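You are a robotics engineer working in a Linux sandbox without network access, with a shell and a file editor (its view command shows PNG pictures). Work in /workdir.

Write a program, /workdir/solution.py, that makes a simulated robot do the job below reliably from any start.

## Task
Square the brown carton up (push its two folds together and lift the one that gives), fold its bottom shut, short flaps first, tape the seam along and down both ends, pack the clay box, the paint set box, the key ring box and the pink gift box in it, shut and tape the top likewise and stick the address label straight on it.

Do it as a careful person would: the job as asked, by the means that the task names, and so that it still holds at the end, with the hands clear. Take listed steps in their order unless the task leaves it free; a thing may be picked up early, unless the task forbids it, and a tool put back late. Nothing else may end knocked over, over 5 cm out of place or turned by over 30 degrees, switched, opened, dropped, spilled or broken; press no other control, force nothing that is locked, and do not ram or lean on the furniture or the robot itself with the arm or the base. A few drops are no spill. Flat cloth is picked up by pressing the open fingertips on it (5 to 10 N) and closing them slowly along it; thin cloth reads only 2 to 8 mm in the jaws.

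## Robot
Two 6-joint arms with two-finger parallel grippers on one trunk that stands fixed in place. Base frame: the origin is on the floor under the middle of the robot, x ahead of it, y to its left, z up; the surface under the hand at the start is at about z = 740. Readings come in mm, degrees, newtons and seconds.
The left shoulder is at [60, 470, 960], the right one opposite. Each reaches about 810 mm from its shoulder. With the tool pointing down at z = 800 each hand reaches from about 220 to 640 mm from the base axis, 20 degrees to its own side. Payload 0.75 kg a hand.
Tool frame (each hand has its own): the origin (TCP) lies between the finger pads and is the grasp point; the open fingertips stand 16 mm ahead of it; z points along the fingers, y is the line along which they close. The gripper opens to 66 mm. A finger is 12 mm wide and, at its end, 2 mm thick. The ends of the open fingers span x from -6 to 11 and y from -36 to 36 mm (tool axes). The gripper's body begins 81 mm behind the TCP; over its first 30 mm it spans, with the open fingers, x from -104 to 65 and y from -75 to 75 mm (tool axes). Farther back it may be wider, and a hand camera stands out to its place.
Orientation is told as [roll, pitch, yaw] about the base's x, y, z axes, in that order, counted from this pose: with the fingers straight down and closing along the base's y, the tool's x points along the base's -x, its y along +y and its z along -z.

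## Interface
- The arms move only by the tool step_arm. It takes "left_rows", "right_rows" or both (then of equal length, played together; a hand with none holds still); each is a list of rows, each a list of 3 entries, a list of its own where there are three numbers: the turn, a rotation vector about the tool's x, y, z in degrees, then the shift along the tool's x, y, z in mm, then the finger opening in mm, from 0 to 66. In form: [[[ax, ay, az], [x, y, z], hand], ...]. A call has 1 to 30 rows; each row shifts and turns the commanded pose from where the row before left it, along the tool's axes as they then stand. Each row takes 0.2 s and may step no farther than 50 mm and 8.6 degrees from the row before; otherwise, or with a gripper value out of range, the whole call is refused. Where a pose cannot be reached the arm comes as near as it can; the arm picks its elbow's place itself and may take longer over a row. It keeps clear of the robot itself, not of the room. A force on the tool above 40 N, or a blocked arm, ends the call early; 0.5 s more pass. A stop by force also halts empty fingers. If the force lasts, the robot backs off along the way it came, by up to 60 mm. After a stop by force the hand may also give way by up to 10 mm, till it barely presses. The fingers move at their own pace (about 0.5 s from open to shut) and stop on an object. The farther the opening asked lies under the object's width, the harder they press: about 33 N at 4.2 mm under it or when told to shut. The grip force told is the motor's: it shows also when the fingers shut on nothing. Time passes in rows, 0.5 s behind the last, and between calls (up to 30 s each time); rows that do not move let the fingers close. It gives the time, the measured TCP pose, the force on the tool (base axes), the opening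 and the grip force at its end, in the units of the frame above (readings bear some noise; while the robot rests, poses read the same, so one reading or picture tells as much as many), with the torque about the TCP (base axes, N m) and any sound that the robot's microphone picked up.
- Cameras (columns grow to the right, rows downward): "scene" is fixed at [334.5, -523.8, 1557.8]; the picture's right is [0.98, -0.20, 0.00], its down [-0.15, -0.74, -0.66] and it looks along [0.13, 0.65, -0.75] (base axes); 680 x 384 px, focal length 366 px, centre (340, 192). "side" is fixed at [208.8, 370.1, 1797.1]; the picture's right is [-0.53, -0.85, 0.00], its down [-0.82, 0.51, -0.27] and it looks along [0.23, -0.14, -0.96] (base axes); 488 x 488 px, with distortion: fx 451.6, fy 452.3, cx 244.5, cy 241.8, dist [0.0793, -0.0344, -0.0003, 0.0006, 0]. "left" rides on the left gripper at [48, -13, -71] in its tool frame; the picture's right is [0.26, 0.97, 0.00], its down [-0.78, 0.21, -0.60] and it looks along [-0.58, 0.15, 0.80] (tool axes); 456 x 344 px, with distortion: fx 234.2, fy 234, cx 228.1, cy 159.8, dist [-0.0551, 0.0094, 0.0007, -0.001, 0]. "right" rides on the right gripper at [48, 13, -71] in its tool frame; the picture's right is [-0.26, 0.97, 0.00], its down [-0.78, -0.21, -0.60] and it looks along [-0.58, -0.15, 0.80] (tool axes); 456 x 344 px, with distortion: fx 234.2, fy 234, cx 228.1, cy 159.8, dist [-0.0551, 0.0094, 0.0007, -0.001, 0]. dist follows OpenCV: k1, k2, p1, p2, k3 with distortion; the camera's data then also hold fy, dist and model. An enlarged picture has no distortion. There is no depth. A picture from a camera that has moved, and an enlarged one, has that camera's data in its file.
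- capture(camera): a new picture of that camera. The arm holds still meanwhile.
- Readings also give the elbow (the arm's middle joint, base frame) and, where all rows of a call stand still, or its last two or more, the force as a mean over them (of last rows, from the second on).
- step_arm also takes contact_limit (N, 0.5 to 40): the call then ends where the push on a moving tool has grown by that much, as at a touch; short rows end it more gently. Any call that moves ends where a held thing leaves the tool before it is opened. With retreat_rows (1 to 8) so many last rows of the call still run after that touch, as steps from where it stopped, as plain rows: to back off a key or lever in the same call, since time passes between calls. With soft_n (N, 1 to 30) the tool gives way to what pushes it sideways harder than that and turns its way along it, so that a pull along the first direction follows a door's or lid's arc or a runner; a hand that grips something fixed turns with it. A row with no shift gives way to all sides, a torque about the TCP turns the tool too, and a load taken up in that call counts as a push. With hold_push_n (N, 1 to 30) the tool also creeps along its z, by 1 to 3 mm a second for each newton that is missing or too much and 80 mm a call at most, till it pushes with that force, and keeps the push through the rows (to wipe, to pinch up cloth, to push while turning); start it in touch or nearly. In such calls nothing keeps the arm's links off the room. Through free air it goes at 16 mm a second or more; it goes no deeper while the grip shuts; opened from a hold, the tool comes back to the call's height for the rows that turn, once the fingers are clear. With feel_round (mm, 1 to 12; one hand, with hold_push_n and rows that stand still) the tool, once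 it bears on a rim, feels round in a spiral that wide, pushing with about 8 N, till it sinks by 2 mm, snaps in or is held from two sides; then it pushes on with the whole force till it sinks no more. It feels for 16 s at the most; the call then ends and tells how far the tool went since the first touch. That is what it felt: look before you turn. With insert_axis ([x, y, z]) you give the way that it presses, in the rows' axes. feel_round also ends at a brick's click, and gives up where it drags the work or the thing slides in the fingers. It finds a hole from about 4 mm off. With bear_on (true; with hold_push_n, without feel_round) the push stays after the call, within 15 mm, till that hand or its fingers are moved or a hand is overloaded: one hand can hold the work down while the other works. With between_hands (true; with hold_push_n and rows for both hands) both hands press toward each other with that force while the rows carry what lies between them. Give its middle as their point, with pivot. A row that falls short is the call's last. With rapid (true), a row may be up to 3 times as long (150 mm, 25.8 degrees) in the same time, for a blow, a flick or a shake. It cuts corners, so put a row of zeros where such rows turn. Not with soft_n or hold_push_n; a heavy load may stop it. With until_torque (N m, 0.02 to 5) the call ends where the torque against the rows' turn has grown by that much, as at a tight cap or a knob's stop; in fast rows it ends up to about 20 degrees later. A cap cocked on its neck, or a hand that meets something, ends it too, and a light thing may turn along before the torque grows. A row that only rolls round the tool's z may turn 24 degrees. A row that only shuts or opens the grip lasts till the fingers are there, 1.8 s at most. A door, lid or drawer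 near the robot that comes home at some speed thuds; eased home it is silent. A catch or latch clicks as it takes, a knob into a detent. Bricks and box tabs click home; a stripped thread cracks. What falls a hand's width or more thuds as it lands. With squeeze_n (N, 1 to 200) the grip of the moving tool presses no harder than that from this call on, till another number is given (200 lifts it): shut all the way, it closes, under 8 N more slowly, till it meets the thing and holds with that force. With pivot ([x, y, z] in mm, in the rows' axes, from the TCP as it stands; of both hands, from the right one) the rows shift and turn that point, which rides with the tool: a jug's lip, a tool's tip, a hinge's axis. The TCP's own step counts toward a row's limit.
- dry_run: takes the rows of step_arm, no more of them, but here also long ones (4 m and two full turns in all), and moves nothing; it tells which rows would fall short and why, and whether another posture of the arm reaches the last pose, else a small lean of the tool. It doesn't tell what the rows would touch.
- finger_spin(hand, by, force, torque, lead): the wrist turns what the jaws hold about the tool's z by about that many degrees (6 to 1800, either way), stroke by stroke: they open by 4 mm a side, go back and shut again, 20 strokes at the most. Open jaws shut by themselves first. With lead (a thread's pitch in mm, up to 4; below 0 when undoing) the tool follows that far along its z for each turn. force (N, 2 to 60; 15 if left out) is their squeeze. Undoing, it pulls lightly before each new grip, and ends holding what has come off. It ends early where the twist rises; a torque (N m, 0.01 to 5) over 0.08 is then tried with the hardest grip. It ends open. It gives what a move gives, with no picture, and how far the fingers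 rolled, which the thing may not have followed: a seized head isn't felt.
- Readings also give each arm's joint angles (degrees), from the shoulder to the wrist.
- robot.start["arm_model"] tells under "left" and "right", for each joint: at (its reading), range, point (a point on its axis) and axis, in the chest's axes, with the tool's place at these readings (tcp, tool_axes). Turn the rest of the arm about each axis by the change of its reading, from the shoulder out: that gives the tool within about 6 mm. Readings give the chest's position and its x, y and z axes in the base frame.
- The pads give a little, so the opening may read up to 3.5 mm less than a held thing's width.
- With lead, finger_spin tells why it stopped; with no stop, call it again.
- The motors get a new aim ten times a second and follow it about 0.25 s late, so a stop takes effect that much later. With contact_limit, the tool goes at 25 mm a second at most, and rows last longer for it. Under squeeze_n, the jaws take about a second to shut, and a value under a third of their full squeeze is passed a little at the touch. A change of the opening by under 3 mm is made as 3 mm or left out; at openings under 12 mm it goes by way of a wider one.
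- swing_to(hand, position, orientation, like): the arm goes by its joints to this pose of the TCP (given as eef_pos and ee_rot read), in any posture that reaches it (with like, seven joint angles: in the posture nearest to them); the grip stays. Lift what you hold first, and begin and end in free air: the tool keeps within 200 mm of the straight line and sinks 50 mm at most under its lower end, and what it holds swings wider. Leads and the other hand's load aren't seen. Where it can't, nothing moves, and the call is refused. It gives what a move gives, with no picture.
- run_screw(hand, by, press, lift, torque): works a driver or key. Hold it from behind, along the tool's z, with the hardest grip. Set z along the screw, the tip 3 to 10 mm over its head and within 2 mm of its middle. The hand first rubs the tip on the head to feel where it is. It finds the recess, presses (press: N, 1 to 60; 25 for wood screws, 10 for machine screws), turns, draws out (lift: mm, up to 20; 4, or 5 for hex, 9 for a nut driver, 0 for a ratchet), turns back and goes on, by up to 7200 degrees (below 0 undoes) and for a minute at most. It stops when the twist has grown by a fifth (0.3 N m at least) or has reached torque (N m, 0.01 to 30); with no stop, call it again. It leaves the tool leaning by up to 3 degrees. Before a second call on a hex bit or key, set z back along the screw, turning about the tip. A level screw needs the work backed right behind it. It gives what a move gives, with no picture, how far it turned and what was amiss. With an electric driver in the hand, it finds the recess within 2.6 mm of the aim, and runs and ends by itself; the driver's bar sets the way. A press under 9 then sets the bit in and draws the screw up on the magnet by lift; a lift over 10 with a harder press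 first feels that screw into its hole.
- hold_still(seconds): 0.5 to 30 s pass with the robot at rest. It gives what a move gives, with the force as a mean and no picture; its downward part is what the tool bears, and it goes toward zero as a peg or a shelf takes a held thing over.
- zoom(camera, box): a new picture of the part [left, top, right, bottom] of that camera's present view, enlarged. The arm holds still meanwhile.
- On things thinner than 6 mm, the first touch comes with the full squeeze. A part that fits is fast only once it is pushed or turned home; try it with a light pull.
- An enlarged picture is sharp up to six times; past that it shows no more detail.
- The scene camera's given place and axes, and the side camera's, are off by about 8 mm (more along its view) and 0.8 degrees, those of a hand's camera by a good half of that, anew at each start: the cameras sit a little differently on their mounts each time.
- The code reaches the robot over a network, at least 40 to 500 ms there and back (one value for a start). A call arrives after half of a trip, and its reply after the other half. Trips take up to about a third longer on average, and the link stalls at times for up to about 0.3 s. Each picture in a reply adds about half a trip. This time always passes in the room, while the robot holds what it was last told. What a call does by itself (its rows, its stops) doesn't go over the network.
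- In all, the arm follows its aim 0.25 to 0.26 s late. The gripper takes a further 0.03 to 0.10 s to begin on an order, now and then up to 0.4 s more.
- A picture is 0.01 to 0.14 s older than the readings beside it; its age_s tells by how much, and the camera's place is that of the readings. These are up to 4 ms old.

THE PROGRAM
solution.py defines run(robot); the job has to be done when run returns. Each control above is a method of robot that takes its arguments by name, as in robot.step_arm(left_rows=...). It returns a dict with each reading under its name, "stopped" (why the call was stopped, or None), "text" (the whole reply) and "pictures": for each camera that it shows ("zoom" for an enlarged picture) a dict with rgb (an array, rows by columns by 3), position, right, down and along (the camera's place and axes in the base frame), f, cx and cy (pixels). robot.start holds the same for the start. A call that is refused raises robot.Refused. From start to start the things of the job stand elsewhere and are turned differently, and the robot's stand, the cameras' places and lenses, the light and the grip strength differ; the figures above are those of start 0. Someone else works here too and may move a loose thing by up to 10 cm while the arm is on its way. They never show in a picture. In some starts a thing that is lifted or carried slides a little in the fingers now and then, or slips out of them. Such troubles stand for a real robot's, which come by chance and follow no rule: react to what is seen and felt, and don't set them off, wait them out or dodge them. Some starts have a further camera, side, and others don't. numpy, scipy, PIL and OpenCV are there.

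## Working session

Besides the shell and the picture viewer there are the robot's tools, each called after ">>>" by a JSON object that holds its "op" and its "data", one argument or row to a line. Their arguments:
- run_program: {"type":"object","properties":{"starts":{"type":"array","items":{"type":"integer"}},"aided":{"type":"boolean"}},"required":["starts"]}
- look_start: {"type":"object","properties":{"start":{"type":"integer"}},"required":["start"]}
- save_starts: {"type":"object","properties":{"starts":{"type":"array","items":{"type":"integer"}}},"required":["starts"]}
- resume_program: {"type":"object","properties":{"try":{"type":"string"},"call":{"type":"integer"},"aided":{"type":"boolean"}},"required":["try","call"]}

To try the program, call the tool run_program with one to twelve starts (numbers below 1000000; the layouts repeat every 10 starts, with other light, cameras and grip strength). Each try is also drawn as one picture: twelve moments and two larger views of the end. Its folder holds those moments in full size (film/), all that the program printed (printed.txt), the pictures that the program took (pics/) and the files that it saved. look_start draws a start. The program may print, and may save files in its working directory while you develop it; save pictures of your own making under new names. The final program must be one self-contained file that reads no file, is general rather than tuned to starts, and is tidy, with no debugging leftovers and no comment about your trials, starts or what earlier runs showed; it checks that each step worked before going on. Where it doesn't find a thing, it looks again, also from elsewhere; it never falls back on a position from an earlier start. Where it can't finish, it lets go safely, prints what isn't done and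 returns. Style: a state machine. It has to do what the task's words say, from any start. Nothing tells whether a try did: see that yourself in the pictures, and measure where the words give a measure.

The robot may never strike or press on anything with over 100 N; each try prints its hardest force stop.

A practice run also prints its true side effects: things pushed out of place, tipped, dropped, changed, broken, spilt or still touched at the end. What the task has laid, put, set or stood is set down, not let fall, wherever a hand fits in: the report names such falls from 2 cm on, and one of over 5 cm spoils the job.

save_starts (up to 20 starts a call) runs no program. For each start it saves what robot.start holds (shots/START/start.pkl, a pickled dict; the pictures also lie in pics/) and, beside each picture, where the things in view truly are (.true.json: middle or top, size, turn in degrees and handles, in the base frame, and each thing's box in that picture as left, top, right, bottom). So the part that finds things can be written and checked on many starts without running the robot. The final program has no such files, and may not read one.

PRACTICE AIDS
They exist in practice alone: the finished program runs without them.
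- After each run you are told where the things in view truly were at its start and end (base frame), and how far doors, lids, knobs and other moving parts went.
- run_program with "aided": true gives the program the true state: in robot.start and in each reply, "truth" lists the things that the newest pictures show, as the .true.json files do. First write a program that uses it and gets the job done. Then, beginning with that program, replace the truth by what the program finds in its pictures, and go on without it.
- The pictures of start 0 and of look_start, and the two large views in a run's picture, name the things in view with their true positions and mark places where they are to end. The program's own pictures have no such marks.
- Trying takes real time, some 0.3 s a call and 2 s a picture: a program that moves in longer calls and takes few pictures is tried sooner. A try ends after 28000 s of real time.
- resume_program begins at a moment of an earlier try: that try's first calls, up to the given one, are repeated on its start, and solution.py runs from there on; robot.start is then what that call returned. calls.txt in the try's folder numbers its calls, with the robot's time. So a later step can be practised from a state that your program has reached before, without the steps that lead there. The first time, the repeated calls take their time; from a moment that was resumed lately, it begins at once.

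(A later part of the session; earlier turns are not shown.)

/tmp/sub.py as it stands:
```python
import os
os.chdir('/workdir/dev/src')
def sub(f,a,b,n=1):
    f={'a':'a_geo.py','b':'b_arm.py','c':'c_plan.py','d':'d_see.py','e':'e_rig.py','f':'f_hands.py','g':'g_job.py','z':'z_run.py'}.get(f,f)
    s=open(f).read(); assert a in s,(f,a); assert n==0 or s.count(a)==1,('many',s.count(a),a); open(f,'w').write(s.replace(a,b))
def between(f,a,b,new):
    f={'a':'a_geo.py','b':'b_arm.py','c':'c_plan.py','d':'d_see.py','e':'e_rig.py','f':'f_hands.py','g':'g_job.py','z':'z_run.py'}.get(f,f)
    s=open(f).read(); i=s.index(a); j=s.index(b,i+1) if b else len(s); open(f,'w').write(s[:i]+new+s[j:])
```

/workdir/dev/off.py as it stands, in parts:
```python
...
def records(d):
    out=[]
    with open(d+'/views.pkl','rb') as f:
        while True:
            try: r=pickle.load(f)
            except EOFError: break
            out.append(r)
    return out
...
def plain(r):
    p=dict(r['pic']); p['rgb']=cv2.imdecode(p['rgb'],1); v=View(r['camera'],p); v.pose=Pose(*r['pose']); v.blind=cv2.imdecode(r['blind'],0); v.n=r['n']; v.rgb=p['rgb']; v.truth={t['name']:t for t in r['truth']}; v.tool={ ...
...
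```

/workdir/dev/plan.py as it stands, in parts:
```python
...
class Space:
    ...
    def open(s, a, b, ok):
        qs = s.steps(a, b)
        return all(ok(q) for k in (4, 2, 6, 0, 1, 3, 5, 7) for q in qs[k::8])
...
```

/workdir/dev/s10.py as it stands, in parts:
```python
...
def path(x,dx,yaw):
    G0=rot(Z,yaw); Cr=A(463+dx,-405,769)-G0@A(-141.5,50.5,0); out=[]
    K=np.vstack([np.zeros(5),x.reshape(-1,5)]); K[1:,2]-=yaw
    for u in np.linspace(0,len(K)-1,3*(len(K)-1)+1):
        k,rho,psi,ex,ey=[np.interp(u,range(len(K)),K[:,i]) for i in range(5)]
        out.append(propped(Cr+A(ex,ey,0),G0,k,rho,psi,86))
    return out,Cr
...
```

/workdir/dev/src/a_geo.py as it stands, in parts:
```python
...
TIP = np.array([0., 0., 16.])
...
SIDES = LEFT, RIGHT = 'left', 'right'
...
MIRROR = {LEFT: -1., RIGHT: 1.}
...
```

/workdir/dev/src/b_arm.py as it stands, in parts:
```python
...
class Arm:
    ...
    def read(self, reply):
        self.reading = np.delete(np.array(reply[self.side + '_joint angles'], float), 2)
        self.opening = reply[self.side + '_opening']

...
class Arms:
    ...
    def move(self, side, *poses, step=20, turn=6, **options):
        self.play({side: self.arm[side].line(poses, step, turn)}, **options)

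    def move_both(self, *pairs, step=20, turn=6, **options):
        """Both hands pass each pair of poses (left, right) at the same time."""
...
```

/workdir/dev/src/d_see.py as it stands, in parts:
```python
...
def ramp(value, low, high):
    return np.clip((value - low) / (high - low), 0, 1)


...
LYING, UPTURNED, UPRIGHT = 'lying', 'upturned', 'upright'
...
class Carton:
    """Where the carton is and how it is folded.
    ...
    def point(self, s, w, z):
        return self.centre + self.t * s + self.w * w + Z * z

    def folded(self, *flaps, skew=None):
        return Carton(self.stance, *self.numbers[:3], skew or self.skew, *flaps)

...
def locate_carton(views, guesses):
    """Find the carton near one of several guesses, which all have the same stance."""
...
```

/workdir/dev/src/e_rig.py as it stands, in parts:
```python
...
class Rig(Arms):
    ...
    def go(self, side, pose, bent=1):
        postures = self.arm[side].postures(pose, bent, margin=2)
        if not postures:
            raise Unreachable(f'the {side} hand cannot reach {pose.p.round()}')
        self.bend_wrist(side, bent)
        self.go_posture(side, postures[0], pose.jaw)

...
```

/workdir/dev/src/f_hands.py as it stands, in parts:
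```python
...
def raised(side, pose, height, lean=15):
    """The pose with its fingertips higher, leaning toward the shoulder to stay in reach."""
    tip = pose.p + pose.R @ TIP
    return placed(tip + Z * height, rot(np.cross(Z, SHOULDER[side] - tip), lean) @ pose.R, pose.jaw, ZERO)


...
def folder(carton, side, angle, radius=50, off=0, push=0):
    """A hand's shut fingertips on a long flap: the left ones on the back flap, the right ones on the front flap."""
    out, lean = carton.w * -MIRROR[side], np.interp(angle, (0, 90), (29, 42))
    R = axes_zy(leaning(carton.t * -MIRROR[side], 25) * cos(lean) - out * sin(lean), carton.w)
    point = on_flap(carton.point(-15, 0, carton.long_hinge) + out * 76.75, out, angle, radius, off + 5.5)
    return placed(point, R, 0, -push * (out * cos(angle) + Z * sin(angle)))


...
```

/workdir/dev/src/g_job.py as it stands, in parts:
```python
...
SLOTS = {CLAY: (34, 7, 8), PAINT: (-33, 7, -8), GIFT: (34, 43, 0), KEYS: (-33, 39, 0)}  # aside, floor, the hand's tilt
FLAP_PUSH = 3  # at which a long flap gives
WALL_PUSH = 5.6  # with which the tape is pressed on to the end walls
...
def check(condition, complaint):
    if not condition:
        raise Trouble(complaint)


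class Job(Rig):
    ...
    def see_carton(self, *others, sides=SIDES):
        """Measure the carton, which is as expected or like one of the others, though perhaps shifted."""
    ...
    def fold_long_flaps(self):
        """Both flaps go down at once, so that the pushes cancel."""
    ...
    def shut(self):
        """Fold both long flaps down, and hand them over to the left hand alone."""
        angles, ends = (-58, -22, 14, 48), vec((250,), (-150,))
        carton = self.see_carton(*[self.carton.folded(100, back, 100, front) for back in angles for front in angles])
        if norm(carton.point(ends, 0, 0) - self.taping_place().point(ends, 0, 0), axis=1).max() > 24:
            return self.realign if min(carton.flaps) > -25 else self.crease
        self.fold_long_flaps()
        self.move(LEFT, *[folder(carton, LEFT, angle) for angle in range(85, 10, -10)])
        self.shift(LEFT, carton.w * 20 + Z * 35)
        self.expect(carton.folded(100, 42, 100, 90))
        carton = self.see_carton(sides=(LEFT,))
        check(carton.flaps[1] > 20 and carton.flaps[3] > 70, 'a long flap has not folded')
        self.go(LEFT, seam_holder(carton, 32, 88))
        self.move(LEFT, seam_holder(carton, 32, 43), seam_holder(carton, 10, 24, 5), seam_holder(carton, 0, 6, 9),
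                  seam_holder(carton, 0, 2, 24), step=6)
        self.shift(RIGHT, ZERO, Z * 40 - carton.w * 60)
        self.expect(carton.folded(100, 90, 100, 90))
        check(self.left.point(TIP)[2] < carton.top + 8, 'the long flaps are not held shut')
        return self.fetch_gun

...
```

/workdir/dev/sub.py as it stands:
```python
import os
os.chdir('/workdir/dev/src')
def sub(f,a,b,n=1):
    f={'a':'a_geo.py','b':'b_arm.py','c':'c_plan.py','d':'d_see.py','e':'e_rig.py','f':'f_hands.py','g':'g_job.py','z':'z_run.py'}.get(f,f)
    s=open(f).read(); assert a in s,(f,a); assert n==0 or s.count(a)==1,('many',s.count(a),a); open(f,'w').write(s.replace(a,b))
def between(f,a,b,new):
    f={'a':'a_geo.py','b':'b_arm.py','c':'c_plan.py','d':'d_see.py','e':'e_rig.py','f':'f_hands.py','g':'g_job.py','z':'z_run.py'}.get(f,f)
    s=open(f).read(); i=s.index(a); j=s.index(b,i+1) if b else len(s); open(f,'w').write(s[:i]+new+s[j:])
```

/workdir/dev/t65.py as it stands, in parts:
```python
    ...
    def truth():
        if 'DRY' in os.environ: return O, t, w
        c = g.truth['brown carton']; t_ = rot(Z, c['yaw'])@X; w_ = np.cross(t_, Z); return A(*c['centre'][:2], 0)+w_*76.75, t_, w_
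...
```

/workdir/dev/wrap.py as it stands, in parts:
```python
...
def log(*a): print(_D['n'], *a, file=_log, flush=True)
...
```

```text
truly, at the end (base frame, mm): brown carton middle [337.0, -149.0, 866.0], turned -37.0 degrees; clay box middle [462.0, 573.0, 765.0], turned 0.0 degrees; brown carton inside top [384.0, -88.0, 911.0], turned -37.0 degrees; paint set box middle [458.0, 494.0, 763.0], turned -7.0 degrees; key ring box middle [454.0, 414.0, 761.0], turned 3.0 degrees; pink gift box middle [451.0, 334.0, 767.0], turned -10.0 degrees; address label middle [519.0, -250.0, 815.0], turned -90.0 degrees; door lever middle [139.0, 671.0, 1021.0], turned to -0.0 degrees (shut 0.0, open 40.0); brown carton front bottom flap middle [356.0, -125.0, 940.0], turned to 53.4 degrees (shut 90.0, open 0.0); order ware board middle [451.0, 454.0, 744.0], turned -3.0 degrees; red tape gun middle [502.0, -408.0, 769.0], turned -1.0 degrees; brown carton right bottom flap middle [447.0, -134.0, 906.0], turned to 101.1 degrees (shut 90.0, open 0.0); brown carton right wall middle [476.0, -157.0, 866.0], turned to 87.4 degrees (shut 90.0, open 0.0); brown carton front top flap middle [338.0, -148.0, 778.0], turned to 1.6 degrees (shut 90.0, open 0.0); label feeder middle [545.0, -250.0, 777.0], turned -90.0 degrees; brown carton left bottom flap middle [326.0, -46.0, 906.0], turned to 101.2 degrees (shut 90.0, open 0.0)
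truly, parts that move: brown carton back bottom flap turns from 90 (shut) to 0 (open) degrees: 0 at the start, -2.3 to 2.7 on the way, 1.4 at the end; brown carton back wall turns from 90 (shut) to 0 (open) degrees: 178 at the start, 70.5 to 178 on the way, 92.6 at the end; brown carton right wall turns from 90 (shut) to 0 (open) degrees: 2 at the start, 2 to 109.5 on the way, 87.4 at the end; brown carton front bottom flap turns from 90 (shut) to 0 (open) degrees: 0 at the start, -1.5 to 90.6 on the way, 53.4 at the end; brown carton left bottom flap turns from 90 (shut) to 0 (open) degrees: 0 at the start, -0.8 to 172 on the way, 101.2 at the end; brown carton left wall turns from 90 (shut) to 0 (open) degrees: 2 at the start, 2 to 109.5 on the way, 87.4 at the end; brown carton back top flap turns from 90 (shut) to 0 (open) degrees: 0 at the start, -3.7 to 1.1 on the way, -0.3 at the end; brown carton front top flap turns from 90 (shut) to 0 (open) degrees: 0 at the start, 0 to 7.2 on the way, 1.6 at the end
shut: the long flaps do not go down
shut: the carton is not to be seen
tape_first_end: no tape came off on an end wall
inspect_tape: the tape has gaps
shut: the carton is not to be seen
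shut: the carton is not to be seen
shut: the carton is not to be seen
Not done: shut and tape its bottom; pack the boxes; shut and tape its top; stick the label on
ended in recover

start 76: the program ran to its end; ended at 764 s after 375 calls; force stops 0; side effects: none; picture: runs/114_start76/film.png
truly, at the start (base frame, mm): brown carton middle [430.0, 100.0, 742.0], turned -90.0 degrees; clay box middle [434.0, 284.0, 765.0], turned 179.0 degrees; brown carton inside top [385.0, 100.0, 818.0], turned -90.0 degrees; paint set box middle [439.0, 364.0, 763.0], turned 172.0 degrees; key ring box middle [445.0, 444.0, 761.0], turned -178.0 degrees; pink gift box middle [451.0, 524.0, 767.0], turned 169.0 degrees; address label middle [469.0, -250.0, 815.0], turned -90.0 degrees; brown carton back bottom flap middle [341.0, -50.0, 751.0], turned to 0.0 degrees (shut 90.0, open 0.0); order ware board middle [447.0, 404.0, 744.0], turned 176.0 degrees; brown carton front bottom flap middle [341.0, 100.0, 742.0], turned to 0.0 degrees (shut 90.0, open 0.0); brown carton left bottom flap middle [345.0, 135.0, 748.0], turned to 0.0 degrees (shut 90.0, open 0.0); brown carton back wall middle [430.0, -50.0, 751.0], turned to 178.0 degrees (shut 90.0, open 0.0); brown carton left wall middle [430.0, 135.0, 748.0], turned to 2.0 degrees (shut 90.0, open 0.0); brown carton back top flap middle [519.0, -50.0, 751.0], turned to 0.0 degrees (shut 90.0, open 0.0); brown carton front top flap middle [519.0, 100.0, 742.0], turned to 0.0 degrees (shut 90.0, open 0.0); brown carton left top flap middle [515.0, 135.0, 748.0], turned to 0.0 degrees (shut 90.0, open 0.0)
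truly, at the end (base frame, mm): brown carton middle [330.0, -142.0, 866.0], turned -39.0 degrees; clay box middle [433.0, 285.0, 765.0], turned 179.0 degrees; brown carton inside top [379.0, -83.0, 911.0], turned -39.0 degrees; paint set box middle [439.0, 364.0, 763.0], turned 172.0 degrees; key ring box middle [445.0, 444.0, 761.0], turned -178.0 degrees; pink gift box middle [451.0, 524.0, 767.0], turned 169.0 degrees; address label middle [469.0, -250.0, 815.0], turned -90.0 degrees; red tape gun middle [454.0, -405.0, 769.0], turned 0.0 degrees; door lever middle [89.0, 671.0, 1021.0], turned to -0.0 degrees (shut 0.0, open 40.0); order ware board middle [447.0, 404.0, 744.0], turned 176.0 degrees; brown carton front bottom flap middle [350.0, -118.0, 940.0], turned to 53.4 degrees (shut 90.0, open 0.0); brown carton right bottom flap middle [440.0, -131.0, 906.0], turned to 101.5 degrees (shut 90.0, open 0.0); brown carton right wall middle [468.0, -155.0, 866.0], turned to 87.4 degrees (shut 90.0, open 0.0); label feeder middle [495.0, -250.0, 777.0], turned -90.0 degrees; brown carton front top flap middle [331.0, -141.0, 778.0], turned to 1.9 degrees (shut 90.0, open 0.0); brown carton right top flap middle [468.0, -156.0, 782.0], turned to 0.0 degrees (shut 90.0, open 0.0)
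truly, parts that move: brown carton back bottom flap turns from 90 (shut) to 0 (open) degrees: 0 at the start, -1.7 to 1.5 on the way, 1.4 at the end; brown carton front bottom flap turns from 90 (shut) to 0 (open) degrees: 0 at the start, -4.1 to 90.6 on the way, 53.4 at the end; brown carton left bottom flap turns from 90 (shut) to 0 (open) degrees: 0 at the start, 0 to 172 on the way, 101.3 at the end; brown carton back wall turns from 90 (shut) to 0 (open) degrees: 178 at the start, 71.4 to 178 on the way, 92.6 at the end; brown carton left wall turns from 90 (shut) to 0 (open) degrees: 2 at the start, 2 to 108.6 on the way, 87.4 at the end; brown carton back top flap turns from 90 (shut) to 0 (open) degrees: 0 at the start, -1.7 to 1.2 on the way, -0.7 at the end; brown carton front top flap turns from 90 (shut) to 0 (open) degrees: 0 at the start, 0 to 2.8 on the way, 1.9 at the end; brown carton left top flap turns from 90 (shut) to 0 (open) degrees: 0 at the start, 0 to 0 on the way, 0 at the end
shut: a long flap has not folded
shut: the carton is not to be seen
shut: the carton is not to be seen
shut: the carton is not to be seen
shut: a long flap has not folded
Not done: shut and tape its bottom; pack the boxes; shut and tape its top; stick the label on
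ended in recover

start 77: the program ran to its end; ended at 1121 s after 577 calls; force stops 0; side effects: none; picture: runs/114_start77/film.png
truly, at the start (base frame, mm): brown carton middle [449.0, 87.0, 742.0], turned -80.0 degrees; clay box middle [425.0, 521.0, 765.0], turned 31.0 degrees; brown carton inside top [405.0, 80.0, 818.0], turned -80.0 degrees; paint set box middle [463.0, 450.0, 763.0], turned 24.0 degrees; key ring box middle [502.0, 380.0, 761.0], turned 34.0 degrees; pink gift box middle [540.0, 310.0, 767.0], turned 21.0 degrees; address label middle [440.0, -253.0, 815.0], turned -91.0 degrees; brown carton back bottom flap middle [388.0, -76.0, 751.0], turned to 0.0 degrees (shut 90.0, open 0.0); brown carton front bottom flap middle [362.0, 72.0, 742.0], turned to 0.0 degrees (shut 90.0, open 0.0); brown carton back wall middle [475.0, -60.0, 751.0], turned to 178.0 degrees (shut 90.0, open 0.0); brown carton left bottom flap middle [359.0, 107.0, 748.0], turned to 0.0 degrees (shut 90.0, open 0.0); brown carton left wall middle [443.0, 122.0, 748.0], turned to 2.0 degrees (shut 90.0, open 0.0); brown carton back top flap middle [563.0, -45.0, 751.0], turned to 0.0 degrees (shut 90.0, open 0.0); label feeder middle [466.0, -253.0, 777.0], turned -91.0 degrees; brown carton front top flap middle [537.0, 103.0, 742.0], turned to 0.0 degrees (shut 90.0, open 0.0); brown carton left top flap middle [527.0, 137.0, 748.0], turned to 0.0 degrees (shut 90.0, open 0.0)
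truly, at the end (base frame, mm): brown carton middle [331.0, -26.0, 866.0], turned -58.0 degrees; clay box middle [425.0, 521.0, 765.0], turned 31.0 degrees; brown carton inside top [397.0, 14.0, 911.0], turned -58.0 degrees; paint set box middle [463.0, 450.0, 763.0], turned 24.0 degrees; key ring box middle [502.0, 380.0, 761.0], turned 34.0 degrees; pink gift box middle [540.0, 310.0, 767.0], turned 21.0 degrees; address label middle [440.0, -254.0, 815.0], turned -91.0 degrees; brown carton left bottom flap middle [358.0, 74.0, 906.0], turned to 101.3 degrees (shut 90.0, open 0.0); brown carton right bottom flap middle [439.0, -51.0, 906.0], turned to 100.9 degrees (shut 90.0, open 0.0); brown carton right wall middle [457.0, -84.0, 866.0], turned to 87.4 degrees (shut 90.0, open 0.0); brown carton left wall middle [340.0, 107.0, 866.0], turned to 87.4 degrees (shut 90.0, open 0.0); brown carton front bottom flap middle [357.0, -10.0, 940.0], turned to 53.3 degrees (shut 90.0, open 0.0); brown carton back bottom flap middle [466.0, 49.0, 955.0], turned to -1.1 degrees (shut 90.0, open 0.0); label feeder middle [466.0, -254.0, 777.0], turned -91.0 degrees; brown carton right top flap middle [457.0, -84.0, 782.0], turned to -0.0 degrees (shut 90.0, open 0.0); brown carton left top flap middle [340.0, 107.0, 782.0], turned to 0.0 degrees (shut 90.0, open 0.0)
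truly, parts that move: brown carton back bottom flap turns from 90 (shut) to 0 (open) degrees: 0 at the start, -1.5 to 4 on the way, -1.1 at the end; brown carton front bottom flap turns from 90 (shut) to 0 (open) degrees: 0 at the start, -4.1 to 90.6 on the way, 53.3 at the end; brown carton back wall turns from 90 (shut) to 0 (open) degrees: 178 at the start, 73.4 to 178 on the way, 92.6 at the end; brown carton left bottom flap turns from 90 (shut) to 0 (open) degrees: 0 at the start, -1.1 to 172 on the way, 101.3 at the end; brown carton left wall turns from 90 (shut) to 0 (open) degrees: 2 at the start, 2 to 106.6 on the way, 87.4 at the end; brown carton back top flap turns from 90 (shut) to 0 (open) degrees: 0 at the start, -2.1 to 0.8 on the way, -0.6 at the end; brown carton front top flap turns from 90 (shut) to 0 (open) degrees: 0 at the start, 0 to 3.8 on the way, 0.8 at the end; brown carton left top flap turns from 90 (shut) to 0 (open) degrees: 0 at the start, 0 to 0 on the way, 0 at the end
tape_first_end: no tape came off on an end wall
inspect_tape: the tape has gaps
tape_first_end: no tape came off on an end wall
inspect_tape: the tape has gaps
tape_first_end: no tape came off on an end wall
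inspect_tape: the tape has gaps
tape_first_end: no tape came off on an end wall
inspect_tape: the tape has gaps
ended in recover

start 78: the program ran to its end; ended at 1103 s after 572 calls; force stops 0; side effects: carton front bottom is still touched; ca gun is still touched; carton back bottom is still touched; picture: runs/114_start78/film.png
truly, at the start (base frame, mm): brown carton middle [380.0, 100.0, 742.0], turned -90.0 degrees; clay box middle [383.0, 292.0, 765.0], turned 176.0 degrees; brown carton inside top [335.0, 100.0, 818.0], turned -90.0 degrees; paint set box middle [392.0, 372.0, 763.0], turned 169.0 degrees; key ring box middle [402.0, 451.0, 761.0], turned 179.0 degrees; pink gift box middle [412.0, 531.0, 767.0], turned 166.0 degrees; address label middle [419.0, -250.0, 815.0], turned -90.0 degrees; order ware board middle [402.0, 411.0, 744.0], turned 173.0 degrees; brown carton back bottom flap middle [291.0, -50.0, 751.0], turned to 0.0 degrees (shut 90.0, open 0.0); brown carton back wall middle [380.0, -50.0, 751.0], turned to 178.0 degrees (shut 90.0, open 0.0); brown carton front bottom flap middle [291.0, 100.0, 742.0], turned to 0.0 degrees (shut 90.0, open 0.0); brown carton left bottom flap middle [295.0, 135.0, 748.0], turned to 0.0 degrees (shut 90.0, open 0.0); brown carton left wall middle [380.0, 135.0, 748.0], turned to 2.0 degrees (shut 90.0, open 0.0); brown carton back top flap middle [469.0, -50.0, 751.0], turned to 0.0 degrees (shut 90.0, open 0.0); carton leaflet middle [705.0, 350.0, 873.0], turned -90.0 degrees; brown carton front top flap middle [469.0, 100.0, 742.0], turned to 0.0 degrees (shut 90.0, open 0.0)
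truly, at the end (base frame, mm): brown carton middle [334.0, -129.0, 866.0], turned -35.0 degrees; clay box middle [383.0, 292.0, 765.0], turned 176.0 degrees; brown carton inside top [378.0, -66.0, 911.0], turned -35.0 degrees; paint set box middle [392.0, 372.0, 763.0], turned 169.0 degrees; key ring box middle [402.0, 451.0, 761.0], turned 179.0 degrees; pink gift box middle [412.0, 531.0, 767.0], turned 166.0 degrees; address label middle [419.0, -252.0, 815.0], turned -90.0 degrees; brown carton left bottom flap middle [319.0, -27.0, 906.0], turned to 101.2 degrees (shut 90.0, open 0.0); brown carton front bottom flap middle [356.0, -98.0, 917.0], turned to 90.6 degrees (shut 90.0, open 0.0); red tape gun middle [608.0, -244.0, 936.0], turned 142.0 degrees; brown carton left wall middle [289.0, -4.0, 866.0], turned to 87.4 degrees (shut 90.0, open 0.0); brown carton back bottom flap middle [426.0, -9.0, 955.0], turned to 3.4 degrees (shut 90.0, open 0.0); brown carton back wall middle [427.0, -7.0, 866.0], turned to 92.6 degrees (shut 90.0, open 0.0); brown carton right bottom flap middle [443.0, -109.0, 906.0], turned to 100.6 degrees (shut 90.0, open 0.0); brown carton left top flap middle [289.0, -4.0, 781.0], turned to 0.0 degrees (shut 90.0, open 0.0); brown carton right wall middle [472.0, -132.0, 866.0], turned to 87.4 degrees (shut 90.0, open 0.0)
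truly, parts that move: brown carton back bottom flap turns from 90 (shut) to 0 (open) degrees: 0 at the start, -2.4 to 6.9 on the way, 3.4 at the end; brown carton back wall turns from 90 (shut) to 0 (open) degrees: 178 at the start, 72.7 to 178 on the way, 92.6 at the end; brown carton front bottom flap turns from 90 (shut) to 0 (open) degrees: 0 at the start, 0 to 90.6 on the way, 90.6 at the end; brown carton left bottom flap turns from 90 (shut) to 0 (open) degrees: 0 at the start, -0.5 to 172 on the way, 101.2 at the end; brown carton left wall turns from 90 (shut) to 0 (open) degrees: 2 at the start, 2 to 107.3 on the way, 87.4 at the end; brown carton back top flap turns from 90 (shut) to 0 (open) degrees: 0 at the start, -2.2 to 1 on the way, -0.5 at the end; brown carton front top flap turns from 90 (shut) to 0 (open) degrees: 0 at the start, 0 to 6.3 on the way, 2.8 at the end; brown carton left top flap turns from 90 (shut) to 0 (open) degrees: 0 at the start, 0 to 0 on the way, 0 at the end
shut: the long flaps do not go down
tape_first_end: no tape came off on an end wall
inspect_tape: the tape has gaps
tape_first_end: no tape came off on an end wall
inspect_tape: the tape has gaps
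tape_first_end: no tape came off on an end wall
inspect_tape: the tape has gaps
tape_first_end: no tape came off on an end wall
ended in recover

start 79: the program ran to its end; ended at 779 s after 363 calls; force stops 0; side effects: none; picture: runs/114_start79/film.png
truly, at the start (base frame, mm): brown carton middle [430.0, 100.0, 742.0], turned -90.0 degrees; clay box middle [344.0, 476.0, 765.0], turned 67.0 degrees; brown carton inside top [385.0, 100.0, 818.0], turned -90.0 degrees; paint set box middle [415.0, 441.0, 763.0], turned 60.0 degrees; key ring box middle [487.0, 406.0, 761.0], turned 70.0 degrees; pink gift box middle [559.0, 371.0, 767.0], turned 57.0 degrees; address label middle [469.0, -250.0, 815.0], turned -90.0 degrees; order ware board middle [449.0, 419.0, 744.0], turned 64.0 degrees; brown carton back bottom flap middle [341.0, -50.0, 751.0], turned to 0.0 degrees (shut 90.0, open 0.0); brown carton left bottom flap middle [345.0, 135.0, 748.0], turned to 0.0 degrees (shut 90.0, open 0.0); brown carton front bottom flap middle [341.0, 100.0, 742.0], turned to 0.0 degrees (shut 90.0, open 0.0); brown carton left wall middle [430.0, 135.0, 748.0], turned to 2.0 degrees (shut 90.0, open 0.0); brown carton back wall middle [430.0, -50.0, 751.0], turned to 178.0 degrees (shut 90.0, open 0.0); brown carton left top flap middle [515.0, 135.0, 748.0], turned to 0.0 degrees (shut 90.0, open 0.0); brown carton back top flap middle [519.0, -50.0, 751.0], turned to 0.0 degrees (shut 90.0, open 0.0); brown carton front top flap middle [519.0, 100.0, 742.0], turned to 0.0 degrees (shut 90.0, open 0.0)
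truly, at the end (base frame, mm): brown carton middle [331.0, -144.0, 866.0], turned -38.0 degrees; clay box middle [344.0, 476.0, 765.0], turned 67.0 degrees; brown carton inside top [379.0, -84.0, 911.0], turned -38.0 degrees; paint set box middle [415.0, 441.0, 763.0], turned 60.0 degrees; key ring box middle [487.0, 406.0, 761.0], turned 70.0 degrees; pink gift box middle [559.0, 371.0, 767.0], turned 57.0 degrees; address label middle [469.0, -250.0, 815.0], turned -90.0 degrees; red tape gun middle [455.0, -405.0, 769.0], turned 0.0 degrees; order ware board middle [449.0, 419.0, 744.0], turned 64.0 degrees; door lever middle [89.0, 671.0, 1021.0], turned to -0.0 degrees (shut 0.0, open 40.0); brown carton front bottom flap middle [350.0, -120.0, 940.0], turned to 52.4 degrees (shut 90.0, open 0.0); brown carton right bottom flap middle [441.0, -131.0, 905.0], turned to 103.1 degrees (shut 90.0, open 0.0); brown carton right wall middle [469.0, -156.0, 866.0], turned to 87.4 degrees (shut 90.0, open 0.0); label feeder middle [495.0, -250.0, 777.0], turned -90.0 degrees; brown carton front top flap middle [332.0, -143.0, 778.0], turned to 1.4 degrees (shut 90.0, open 0.0); brown carton right top flap middle [469.0, -156.0, 782.0], turned to -0.0 degrees (shut 90.0, open 0.0)
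truly, parts that move: brown carton back bottom flap turns from 90 (shut) to 0 (open) degrees: 0 at the start, -3.3 to 3.6 on the way, 3.5 at the end; brown carton left bottom flap turns from 90 (shut) to 0 (open) degrees: 0 at the start, -0.2 to 172 on the way, 103.3 at the end; brown carton front bottom flap turns from 90 (shut) to 0 (open) degrees: 0 at the start, 0 to 90.9 on the way, 52.4 at the end; brown carton left wall turns from 90 (shut) to 0 (open) degrees: 2 at the start, 2 to 108.6 on the way, 87.4 at the end; brown carton back wall turns from 90 (shut) to 0 (open) degrees: 178 at the start, 71.4 to 178 on the way, 92.6 at the end; brown carton left top flap turns from 90 (shut) to 0 (open) degrees: 0 at the start, 0 to 0 on the way, 0 at the end; brown carton back top flap turns from 90 (shut) to 0 (open) degrees: 0 at the start, -4.1 to 1.8 on the way, 0.1 at the end; brown carton front top flap turns from 90 (shut) to 0 (open) degrees: 0 at the start, -0.3 to 7.8 on the way, 1.4 at the end
shut: the long flaps do not go down
shut: the carton is not to be seen
shut: the carton is not to be seen
shut: the carton is not to be seen
shut: the carton is not to be seen
Not done: shut and tape its bottom; pack the boxes; shut and tape its top; stick the label on
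ended in recover
```

```bash
cd /workdir/dev; for s in 71 76 70; do echo == $s; awk '/STATE shut/{c++} c==1' ../runs/114_start$s/log.txt | head -24 | cut -c1-200; done; echo == old; awk '/STATE shut/{c++} c==1' ../runs/111_start61/log.txt | head -16 | cut -c1-200
```

```text
== 71
145 STATE shut t 283.7 tries 0
151    fit 4 [420.2 -29.6 138.8  87.4  99.2  -0.  100.   -0.6] doubt [0.3 0.3 0.2 0.3] share 0.59 402
151    truth C[364.0, -89.0, 866.0] y-41.0 t90 fbf=-1 Bbf=-1 lbf=114 lw=87 rbf=115 Bw=92 rw=87 ftf=0
154   L1539 l e[-1.1  0.8 -0.1] o0.0 F[-16  10  -5] q[48 73] r e[-0.5 -0.4 -2.2] o0.0 F[-6 -6 -1] q[106  50]
155   L1540 l e[ 1.5 -1.   3.2] o0.0 F[ 13 -10   3] q[50 71] r e[-1.1 -1.1 -3. ] o0.0 F[-6 -6  0] q[102  49]
156   L1542 l e[13.7 13.  -7.6] o0.0 F[5 2 5] q[56 66] r e[-0.5 -0.7 -1.4] o0.0 F[ 1  0 10] q[105  29]
157   L1553 l e[-1.8 -1.5 -3.5] o0.0 F[ 2 -3 -6] q[52 69]
158   L1554 l e[-1.  -1.1 -2.1] o0.0 F[-17  12  -5] q[45 76]
162    fit 3 [402.2 -56.4 138.1  83.3 100.   17.8 104.4  90. ] doubt [0.4 0.4 0.2 0.4] share 0.46 158
166    fit 6 [398.8 -53.6 138.5  87.5 100.    3.8 101.7  90. ] doubt [0.2 0.2 0.1 0.2] share 0.52 376
166    truth C[342.0, -112.0, 866.0] y-41.0 t90 fbf=90 rbf=110 Bbf=3 lbf=110 Bw=92 rw=87 lw=87 ftf=3 Btf=-1
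166 FAILED shut Trouble('a long flap has not folded') 
166 STATE recover t 316.2 tries 0
167   L1935 r e[ 3.2 -0.7  4.4] o19.2 F[2 1 3] q[104  29]
168   L1935 r e[ 0.1 -1.5  2. ] o19.6 F[ 1  2 -3] q[104  29]
169   L1935 r e[-1.9  3.3  1.2] o19.8 F[ 7  8 -2] q[106  32]
170   L1935 r e[ 0.1  0.1 -0.5] o20.0 F[ 8  7 -3] q[108  36]
171   L1935 r e[-0.5  0.4 -0.3] o20.0 F[ 7  6 -1] q[108  40]
172   L1935 r e[-0.3  0.4 -1.2] o20.0 F[ 1  2 -6] q[108  46]
173   L1935 l e[-4.5  0.6  1.9] o65.7 F[ 2 -8  4] q[60 83]
== 76
134 STATE shut t 279.1 tries 0
140    fit 4 [422.2 -36.6 139.5  89.1 105.2  -0.  100.   -1. ] doubt [0.2 0.2 0.1 0.2] share 0.76 604
140    truth C[370.0, -94.0, 866.0] y-40.0 t90 fbf=-1 Bbf=-1 lbf=101 rbf=101 lw=88 Bw=91 rw=88 ftf=0
143   L1539 l e[2.2 0.9 2.4] o0.0 F[-14  10  -4] q[47 73] r e[ 0.8  1.3 -1.4] o0.0 F[-7 -4 -2] q[105  51]
144   L1540 l e[ 2.5  0.4 -0.9] o0.0 F[ 18 -12   2] q[50 70] r e[-0.3  0.7 -0.7] o0.0 F[-5 -5  0] q[103  50]
145   L1542 l e[14.4 13.2 -9.2] o0.0 F[4 1 4] q[55 65] r e[-0.1  0.1 -2.5] o0.0 F[-1 -2  8] q[105  29]
146   L1553 l e[ 1.6  0.7 -2.1] o0.0 F[ 2 -2 -6] q[51 69]
147   L1554 l e[0.8 1.5 2.1] o0.0 F[-15  10  -5] q[44 75]
151    fit 3 [401.1 -62.3 140.5  87.6  99.1  42.  100.   90.6] doubt [0.3 0.3 0.2 0.5] share 0.49 202
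155    fit 6 [401.7 -61.7 141.2  86.9  97.5  43.2 101.4  91. ] doubt [0.2 0.2 0.2 0.3] share 0.39 299
159    fit 9 [401.4 -61.7 140.9  87.2  98.8   4.4 102.5  90.9] doubt [0.2 0.2 0.1 0.3] share 0.58 733
159    truth C[349.0, -119.0, 866.0] y-39.0 t90 fbf=90 rbf=101 Bbf=1 lbf=101 Bw=92 rw=87 lw=87 ftf=2 Btf=-1
159 FAILED shut Trouble('a long flap has not folded') 
159 STATE recover t 319.9 tries 0
160   L1935 r e[3.5 1.  3.9] o19.5 F[0 0 4] q[104  29]
161   L1935 r e[ 2.3 -0.1  2.3] o19.8 F[ 2  2 -4] q[104  30]
162   L1935 r e[-0.7  3.8  2.6] o19.9 F[ 8  7 -2] q[106  33]
163   L1935 r e[1.5 2.  0.6] o20.0 F[ 8  6 -2] q[107  37]
164   L1935 r e[0.6 2.2 0.7] o20.0 F[ 7  5 -2] q[108  42]
165   L1935 r e[0.6 1.4 0.4] o20.0 F[ 1  2 -5] q[108  47]
166   L1935 l e[ 2.6  1.9 -3.1] o65.9 F[0 0 1] q[75 85]
== 70
147 STATE shut t 307.9 tries 0
153    fit 4 [418.9 -28.  138.1  87.3 100.3  -0.1 100.   -1.6] doubt [0.2 0.3 0.1 0.2] share 0.72 457
153    truth C[362.0, -85.0, 866.0] y-42.0 t90 fbf=-1 Bbf=-1 lbf=110 lw=87 rbf=111 Bw=92 rw=87 ftf=0
156   L1539 l e[-1.6  0.7 -1.2] o0.0 F[-14  11  -4] q[49 73] r e[ 0.3  0.5 -1.6] o0.0 F[-6 -5 -2] q[105  49]
157   L1540 l e[ 0.3  1.3 -4.2] o0.0 F[ 17 -13   1] q[52 70] r e[ 0.4  0.5 -0.4] o0.0 F[-6 -5  0] q[102  49]
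158   L1542 l e[ 12.4  13.5 -10. ] o0.0 F[4 2 5] q[57 66] r e[-0.6  0.2 -2.9] o0.0 F[ 0 -3  9] q[104  28]
159   L1553 l e[-2.7  0.3 -4.8] o0.0 F[ 2 -1 -6] q[53 69]
160   L1554 l e[-2.7 -0.  -0.6] o0.0 F[-16  10  -5] q[45 76]
164    fit 3 [398.2 -53.4 138.   86.7 100.   41.9 100.   90.5] doubt [0.3 0.3 0.2 0.3] share 0.63 207
164    truth C[342.0, -109.0, 866.0] y-41.0 t90 fbf=90 rbf=108 Bbf=1 lbf=108 Bw=92 rw=87 lw=87 ftf=2 Btf=-1
166   L1559 l e[-1.4  2.   4.9] o66.0 F[-8  8 30] q[84 39]
167   L1561 r e[0.7 2.1 1.9] o0.0 F[ 7  6 -2] q[115  30]
167 STATE fetch_gun t 351.5 tries 0
169    fit 1 [ 408.5 -421.1    0.5  768.3] doubt [0.6 0.2 0.2 1.6] share 1.00 116
169    note tape gun [ 408.5 -421.1    0.5  768.3] [454.0, -405.0, 769.0] 0.0
171   L1626 r e[1.  2.5 0.1] o44.0 F[1 0 4] q[123  30]
172   L1627 r e[2.5 0.2 1.5] o44.0 F[ 8  2 -7] q[123  30]
173   L1627 r e[ 0.3 -0.7 -0.7] o44.0 F[ 2 -1  4] q[123  29]
174   L1628 r e[-0.4 -1.  -1.3] o21.6 F[-2 -1  2] q[123  29]
176   L1632 r e[-0.   1.3 -1.7] o21.6 F[-9  5 -1] q[85 98]
177   L1634 r e[ 2.2  0.8 -0.7] o21.6 F[  2  -1 -11] q[ 82 101]
178   L1635 r e[ 2.5  1.2 -3.3] o21.6 F[11  6 -1] q[84 15]
179 STATE tape_first_end t 385.2 tries 0
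180   L1674 r e[-0.4 -1.6  0.4] o21.6 F[-11  -1  -5] q[ 93 -37]
== old
172 STATE shut t 345.3 tries 0
178    fit 4 [422.6 -33.  141.2  87.  100.    0.3 100.   -0.9] doubt [0.2 0.2 0.1 0.2] share 0.78 513
178    truth C[372.0, -91.0, 866.0] y-39.0 t90 fbf=-1 Bbf=-1 lbf=113 lw=87 rbf=114 Bw=92 rw=87 ftf=0
181   L1539 l e[ 0.6  0.8 -2.6] o0.0 F[-16  11  -4] q[50 71] r e[ 0.6 -0.4 -0.6] o0.0 F[-7 -5 -3] q[103  53]
182   L1540 l e[-0.2 -1.1 -1.1] o0.0 F[ 16 -11   2] q[51 69] r e[ 0.1 -1.4 -0. ] o0.0 F[-6 -6 -1] q[99 53]
183   L1544 l e[-4.2 -5.3  2.7] o0.0 F[ 2 -1 13] q[56 64] r e[1.6 0.7 1. ] o0.0 F[ 3  1 11] q[102  32]
184   L1558 l e[-0.3 -0.5 -4.5] o0.0 F[12 -8 -2] q[53 67]
185   L1559 l e[-0.9 -1.  -4.3] o0.0 F[-16  11  -4] q[46 74]
189    fit 3 [417.9 -39.  141.6  87.6 100.   48.6 100.   90. ] doubt [0.2 0.2 0.2 0.2] share 0.73 309
189    truth C[369.0, -96.0, 866.0] y-38.0 t90 fbf=90 rbf=107 Bbf=46 lbf=107 rw=87 Bw=92 lw=87 ftf=2
191   L1565 l e[9.6 6.9 1. ] o66.1 F[-3 11 24] q[84 39]
192   L1567 r e[0.2 0.6 2.2] o0.0 F[ 7  6 -3] q[113  35]
192 STATE fetch_gun t 384.4 tries 0
194    fit 1 [ 402.9 -421.7    0.2  768.3] doubt [0.5 0.2 0.2 1.5] share 0.98 114
194    note tape gun [ 402.9 -421.7    0.2  768.3] [454.0, -405.0, 769.0] 0.0
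196   L1626 r e[ 0.3 -0.5 -0.7] o44.1 F[1 0 4] q[124  29]
```

```bash
cd /workdir/dev; ls ../runs/111_start61 | grep -v ck_; f=$(ls ../runs/111_start6*/*.py 2>/dev/null | head -1); echo $f; [ -n "$f" ] && (grep -n "def folders" -A14 $f; grep -n "def fold_long_flaps" -A26 $f); ls -t /workdir/dev/*.py /workdir/*.py /workdir/dev/old* 2>/dev/null | head; git -C /workdir log --oneline 2>/dev/null | head -3
```

```text
calls.txt
film
film.png
log.txt
pics
printed.txt
solution.py
start.pkl
views.pkl
../runs/111_start60/solution.py
1119:def folders(carton, angle, radius=50, off=0, push=0):
1120-    """Both hands' shut fingertips on the long flaps."""
1121-    lean = np.interp(angle, (0, 90), (29, 42))
1122-    poses = []
1123-    for side in (1, -1):
1124-        out = carton.w * side
1125-        R = axes_zy(leaning(carton.t * side, 25) * cos(lean) - out * sin(lean), carton.w)
1126-        point = on_flap(carton.point(-15, 76.75 * side, carton.long_hinge), out, angle, radius, off + 5.5)
1127-        poses.append(placed(point, R, 0, -push * (out * cos(angle) + Z * sin(angle))))
1128-    return poses
1129-
1130-
1131-def seam_holder(carton, aside, height, push=0):
1132-    """The open left hand with a fingertip on each long flap."""
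1133-    return placed(carton.point(42, aside, carton.top + height), axes_zx(leaning(carton.t, 35), carton.t), 66, -Z * push)
1526:    def fold_long_flaps(self):
1527-        """Both flaps go down at once, so that the pushes cancel; if one is ahead, it goes first and is leant on."""
1528-        carton = self.carton
1529-        back, front = carton.flaps[1], carton.flaps[3]
1530-        first = min(back, front)
1531-        spread = first < -25
1532-
1533-        def hands(angle, off, push=0):
1534-            return folders(carton, angle, np.interp(angle, (-55, -24, 55, 90), (65, 59, 59, 50)), off, push)
1535-
1536-        ready = folders(carton, first - 17, 88) if spread else folders(carton, first, 66, 24)
1537-        for side, pose in zip(SIDES, ready):
1538-            self.go(side, raised(side, pose, 50, 12))
1539-        self.move_both(ready, step=12)
1540-        self.move_both(hands(first, 4), step=6)
1541-        path = [hands(angle, -2, min(9.5, 2 + (angle - first) * (.3 if spread else .6)))
1542-                for angle in np.append(np.arange(first + 4, 90, 4), 92)]
1543-        if abs(back - front) < 25:
1544-            self.move_both(*path)
1545-        else:
1546-            ahead = int(front > back)
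1547-            self.move(SIDES[ahead], *[pair[ahead] for pair in path + [hands(92, -2, 24)]])
1548-            self.move(SIDES[1 - ahead], *[pair[1 - ahead] for pair in path])
1549-            self.move_both(path[-1])
1550-        check(max(arm.point(TIP)[2] for arm in self.arm.values()) < carton.top + 9, 'the long flaps do not go down')
1551-
1552-    def shut(self):
/workdir/solution.py
/workdir/dev/dry_extra.py
/workdir/dev/wrap2.py
/workdir/dev/roller.py
/workdir/dev/dry2.py
/workdir/dev/insp.py
/workdir/dev/off.py
/workdir/dev/wrap.py
/workdir/dev/sub.py
/workdir/dev/v16.py
```

```bash
cd /workdir/dev; grep -h -A8 "STATE shut" ../runs/113_*/log.txt | grep -E " L15" | cut -c1-140; echo; for d in ../runs/111_start6?; do grep -h "L1544" $d/log.txt | cut -c1-110; done
```

```text
419   L1538 l e[ 0.5 -2.3  4.3] o0.0 F[-14   7   0] q[54 63] r e[-0.9  1.9 -2. ] o0.0 F[-5 -4  1] q[129  33]
423   L1539 l e[4.  1.5 1.7] o0.0 F[17 -8 -2] q[56 62] r e[-1.9 -1.8 -3.1] o0.0 F[-9 -8  2] q[123  35]
427   L1541 l e[ 2.  -1.7  7.8] o0.0 F[18 -9  1] q[56 62] r e[-0.7  0.1  0. ] o0.0 F[-8 -8  3] q[117  38]

154   L1544 l e[-4.6 -2.6  3.2] o0.0 F[-11   8  12] q[57 65] r e[2.6 3.5 0.6] o0.0 F[ 5  3 13] q[103  29]
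411   L1544 l e[-9.6 -6.2  2.6] o0.0 F[-12   8  10] q[62 58] r e[1.  0.3 0.4] o0.0 F[ 0 -2 14] q[106  26]
183   L1544 l e[-4.2 -5.3  2.7] o0.0 F[ 2 -1 13] q[56 64] r e[1.6 0.7 1. ] o0.0 F[ 3  1 11] q[102  32]
470   L1544 l e[-1.5 -2.7  2.2] o0.0 F[-10   6   9] q[59 59] r e[0.8 1.7 1.3] o0.0 F[ 1 -1 11] q[106  27]
145   L1544 l e[-10.1  -8.7   3.7] o0.0 F[ 3 -3 13] q[56 64] r e[-0.9  2.1  1.2] o0.0 F[ 1  0 10] q[105  31]
409   L1544 l e[-7.7 -4.5  3. ] o0.0 F[-12   6   9] q[58 60] r e[1.2 0.1 0.4] o0.0 F[1 0 9] q[109  26]
145   L1544 l e[-9.8 -6.   1. ] o0.0 F[-11   9  11] q[55 64] r e[ 0.7 -0.4  1. ] o0.0 F[ 2  1 11] q[105  31]
431   L1544 l e[0. 0. 0.] o0.0 F[ 1 -3  2] q[59 58] r e[0. 0. 0.] o0.0 F[-2 -2  1] q[107  28]
145   L1544 l e[-7.5 -5.8  1.1] o0.0 F[ 2 -2 11] q[56 65] r e[2.5 2.8 0.2] o0.0 F[ 4  2 12] q[104  30]
523   L1544 l e[-43.6 -34.7  10.9] o0.0 F[-8 -4 11] q[60 59] r e[0.8 1.8 0.4] o0.0 F[ 3  3 11] q[107  27]
151   L1544 l e[-7.1 -5.7  2. ] o0.0 F[ 7 -7 12] q[52 68] r e[1.9 1.9 0.9] o0.0 F[ 2  1 11] q[107  29]
416   L1544 l e[-7.2 -7.8  1.1] o0.0 F[-10   4  11] q[69 55] r e[0.5 0.7 1.1] o0.0 F[-1 -1 12] q[104  27]
145   L1544 l e[-5.7 -4.   2.7] o0.0 F[-6  3 12] q[58 65] r e[-0.3  0.6  0.3] o0.0 F[ 1 -1 11] q[104  28]
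249   L1544 l e[-4.9 -2.7  2.6] o0.0 F[ 0 -1 11] q[59 64] r e[1.3 1.9 0.9] o0.0 F[ 4  1 11] q[104  30]
503   L1544 l e[-10.7  -3.4   1.5] o0.0 F[-11   7  10] q[64 58] r e[ 0.5  2.  -0. ] o0.0 F[ 1 -2 11] q[107  26
143   L1544 l e[-6.1 -5.8  2.9] o0.0 F[ 0 -2 12] q[54 66] r e[-0.9  4.1  0.6] o0.0 F[ 4  2 11] q[104  30]
406   L1544 l e[-3.  -5.2  2.2] o0.0 F[-12   8   9] q[57 60] r e[ 1.3  1.1 -0.6] o0.0 F[ 1  0 11] q[106  26]
431   L1544 l e[-5.6 -6.6  2.1] o0.0 F[0 0 9] q[56 61] r e[1.7 0.7 0.5] o0.0 F[ 0 -1 11] q[105  26]
145   L1544 l e[-4.  -4.7  2.2] o0.0 F[-4  2 13] q[58 63] r e[-1.6  0.6  1.6] o0.0 F[ 4  1 13] q[105  30]
422   L1544 l e[-16.3 -20.6  28.9] o0.0 F[-9  5 28] q[55 61] r e[ 9.2  0.7 23. ] o0.0 F[-10 -15  32] q[108  26
493   L1544 l e[0. 0. 0.] o0.0 F[10 -6  1] q[66 56] r e[0. 0. 0.] o0.0 F[-2 -1  3] q[105  28]
514   L1544 l e[0. 0. 0.] o0.0 F[ 7 -4 -2] q[66 56] r e[0. 0. 0.] o0.0 F[-4 -3  3] q[105  27]
542   L1544 l e[0. 0. 0.] o0.0 F[ 8 -4 -3] q[64 57] r e[0. 0. 0.] o0.0 F[-4 -3  3] q[106  27]
```

```bash
cd /workdir/dev; python3 - <<'E'
exec(open('/workdir/dev/sub.py').read())
between('g','    def fold_long_flaps(self):','    def shut(self):','''    def fold_long_flaps(self):
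        """Both flaps go down at once, so that the pushes cancel; if one is far ahead, it goes first and is leant on."""
        carton, firsts = self.carton, dict(zip(SIDES, self.carton.flaps[1::2]))

        def hand(side, share, off=-2):
            turned = (92 - firsts[side]) * share
            angle = firsts[side] + turned
            if carton.stance == UPTURNED and abs(firsts[side]) < 15:
                radius, push = np.interp(angle, (55, 90), (59, 50)), min(FIRST_FOLD_PUSH, 2 + .6 * turned)
            else:
                radius = np.interp(angle, (-55, -24, 90), (65, 54, 50))
                push = min(FOLD_PUSH, 1 + turned / 10) + 5 * ramp(angle, 84, 92)
            return folder(carton, side, angle, radius, off, push * (off < 0))

        ready = [folder(carton, side, first - 17, 88) if first < -25 else folder(carton, side, first, 66, 24)
                 for side, first in firsts.items()]
        for side, pose in zip(SIDES, ready):
            self.go(side, raised(side, pose, 50, 12))
        self.move_both(ready, step=12)
        self.move_both([hand(side, 0, 4) for side in SIDES], step=6)
        behind, ahead = sorted(SIDES, key=firsts.get)
        shares = np.linspace(0, 1, 4 + max(0, int(92 - firsts[behind]) // 4))[1:]
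        if firsts[ahead] - firsts[behind] < 25:
            self.move_both(*[[hand(side, share) for side in SIDES] for share in shares])
        else:
            self.move(ahead, *[hand(ahead, share) for share in shares], folder(carton, ahead, 92, 50, -2, 24))
            self.move(behind, *[hand(behind, share) for share in shares])
            self.move_both([hand(side, 1) for side in SIDES])
        for side, arm in self.arm.items():
            lag = (arm.pose.p - arm.aim.p) @ carton.w * -MIRROR[side]
            check(arm.point(TIP)[2] < carton.top + 9 and -22 < lag < 14, 'the long flaps do not go down')

''')
sub('g','FLAP_PUSH = 3  # at which a long flap gives','FIRST_FOLD_PUSH, FOLD_PUSH = 9.5, 3  # at which a long flap gives')
sub('g','''        carton = self.see_carton(sides=(LEFT,))
        check(carton.flaps[1] > 20''','''        carton = self.see_carton(carton.folded(100, 0, 100, 90), carton.folded(100, -50, 100, 90), sides=(LEFT,))
        check(carton.flaps[1] > 20''')
E
cat > /tmp/f1.py <<'E'
exec(open('/workdir/dev/off.py').read())
def alts(c): return [c.folded(100,42,100,90),c.folded(100,0,100,90),c.folded(100,-50,100,90)]
for d in sorted(glob.glob('/workdir/runs/11[14]_start*')):
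    if not os.path.exists(d+'/views.pkl'): continue
    L=open(d+'/log.txt').read().split('\n'); R=None
    for i,ln in enumerate(L):
        if ln.split()[1:2] in (['L1554'],['L1559']) and ' l e' in ln and ' r e' not in ln and 'o0.0' in ln:
            n=int(ln.split()[0]); fl=[l for l in L[i:i+3] if ' fit ' in l]
            if not fl: continue
            m=int(fl[0].split()[0]); R=R or records(d)
            V=[plain(r) for r in R if n<r['n']<=m]
            prev=[l for l in L[:i] if ' fit ' in l][-1]; x=[float(a) for a in prev.split('[')[1].split(']')[0].split()]
            T={k:t for v in V for k,t in v.truth.items()}
            st=UPTURNED if T['brown carton']['centre'][2]>830 else UPRIGHT
            c=Carton(st,*x); key='brown carton back %s flap'%('bottom' if st==UPTURNED else 'top')
            a=locate_carton(V,alts(c)[:1]); b=locate_carton(V,alts(c))
            print(d[-11:],n,len(V),'true',T.get(key,{}).get('now'),'| one',a.x[5].round(),'%.2f'%a.share,'| alts',b.x[5].round(),'%.2f'%b.share,flush=True)
            if '114' in d: break
E
timeout 560 python3 /tmp/f1.py
```

```text
111_start60 156 3 true 47.4 | one 47.0 0.59 | alts 47.0 0.59
111_start60 413 3 true 38.0 | one 39.0 0.81 | alts 39.0 0.81
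111_start61 185 3 true 46.9 | one 49.0 0.73 | alts 49.0 0.73
111_start61 472 3 true 36.2 | one 37.0 0.93 | alts 37.0 0.93
111_start62 147 3 true 46.8 | one 49.0 0.70 | alts 49.0 0.70
111_start62 411 3 true 37.0 | one 38.0 0.84 | alts 38.0 0.84
111_start63 147 3 true 46.5 | one 49.0 0.62 | alts 49.0 0.62
111_start63 457 3 true 30.3 | one 31.0 0.73 | alts 31.0 0.73
111_start63 510 3 true 43.7 | one 45.0 0.76 | alts 45.0 0.76
111_start64 147 3 true 46.0 | one 47.0 0.78 | alts 47.0 0.78
111_start64 278 3 true 90.7 | one 57.0 0.76 | alts 57.0 0.76
111_start65 153 3 true 45.7 | one 48.0 0.45 | alts 48.0 0.45
111_start65 418 3 true 37.8 | one 39.0 0.72 | alts 39.0 0.72
111_start66 147 3 true 46.4 | one 47.0 0.82 | alts 47.0 0.82
111_start66 251 3 true 53.4 | one 54.0 0.70 | alts 54.0 0.70
111_start66 505 3 true 37.2 | one 38.0 0.92 | alts 38.0 0.92
111_start67 145 3 true 46.9 | one 49.0 0.67 | alts 49.0 0.67
111_start67 408 3 true 36.0 | one 38.0 0.81 | alts 38.0 0.81
111_start67 433 3 true 40.1 | one 42.0 0.77 | alts 42.0 0.77
111_start69 147 3 true 47.2 | one 49.0 0.75 | alts 49.0 0.75
114_start70 160 3 true 1.5 | one 42.0 0.63 | alts 1.0 0.61
114_start71 158 3 true 3.6 | one 18.0 0.46 | alts 1.0 0.44
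114_start72 158 3 true 1.5 | one 2.0 0.59 | alts 2.0 0.59
114_start73 147 3 true 1.5 | one 53.0 0.50 | alts 2.0 0.67
114_start74 198 3 true 1.5 | one 66.0 0.43 | alts 3.0 0.62
114_start75 186 3 true 1.5 | one 42.0 0.35 | alts 1.0 0.52
114_start76 147 3 true 1.5 | one 42.0 0.49 | alts 3.0 0.71
114_start77 147 3 true 1.5 | one 32.0 0.52 | alts 2.0 0.54
114_start78 187 3 true 1.5 | one 43.0 0.60 | alts 3.0 0.65
114_start79 187 3 true 3.5 | one 26.0 0.32 | alts 7.0 0.50
```

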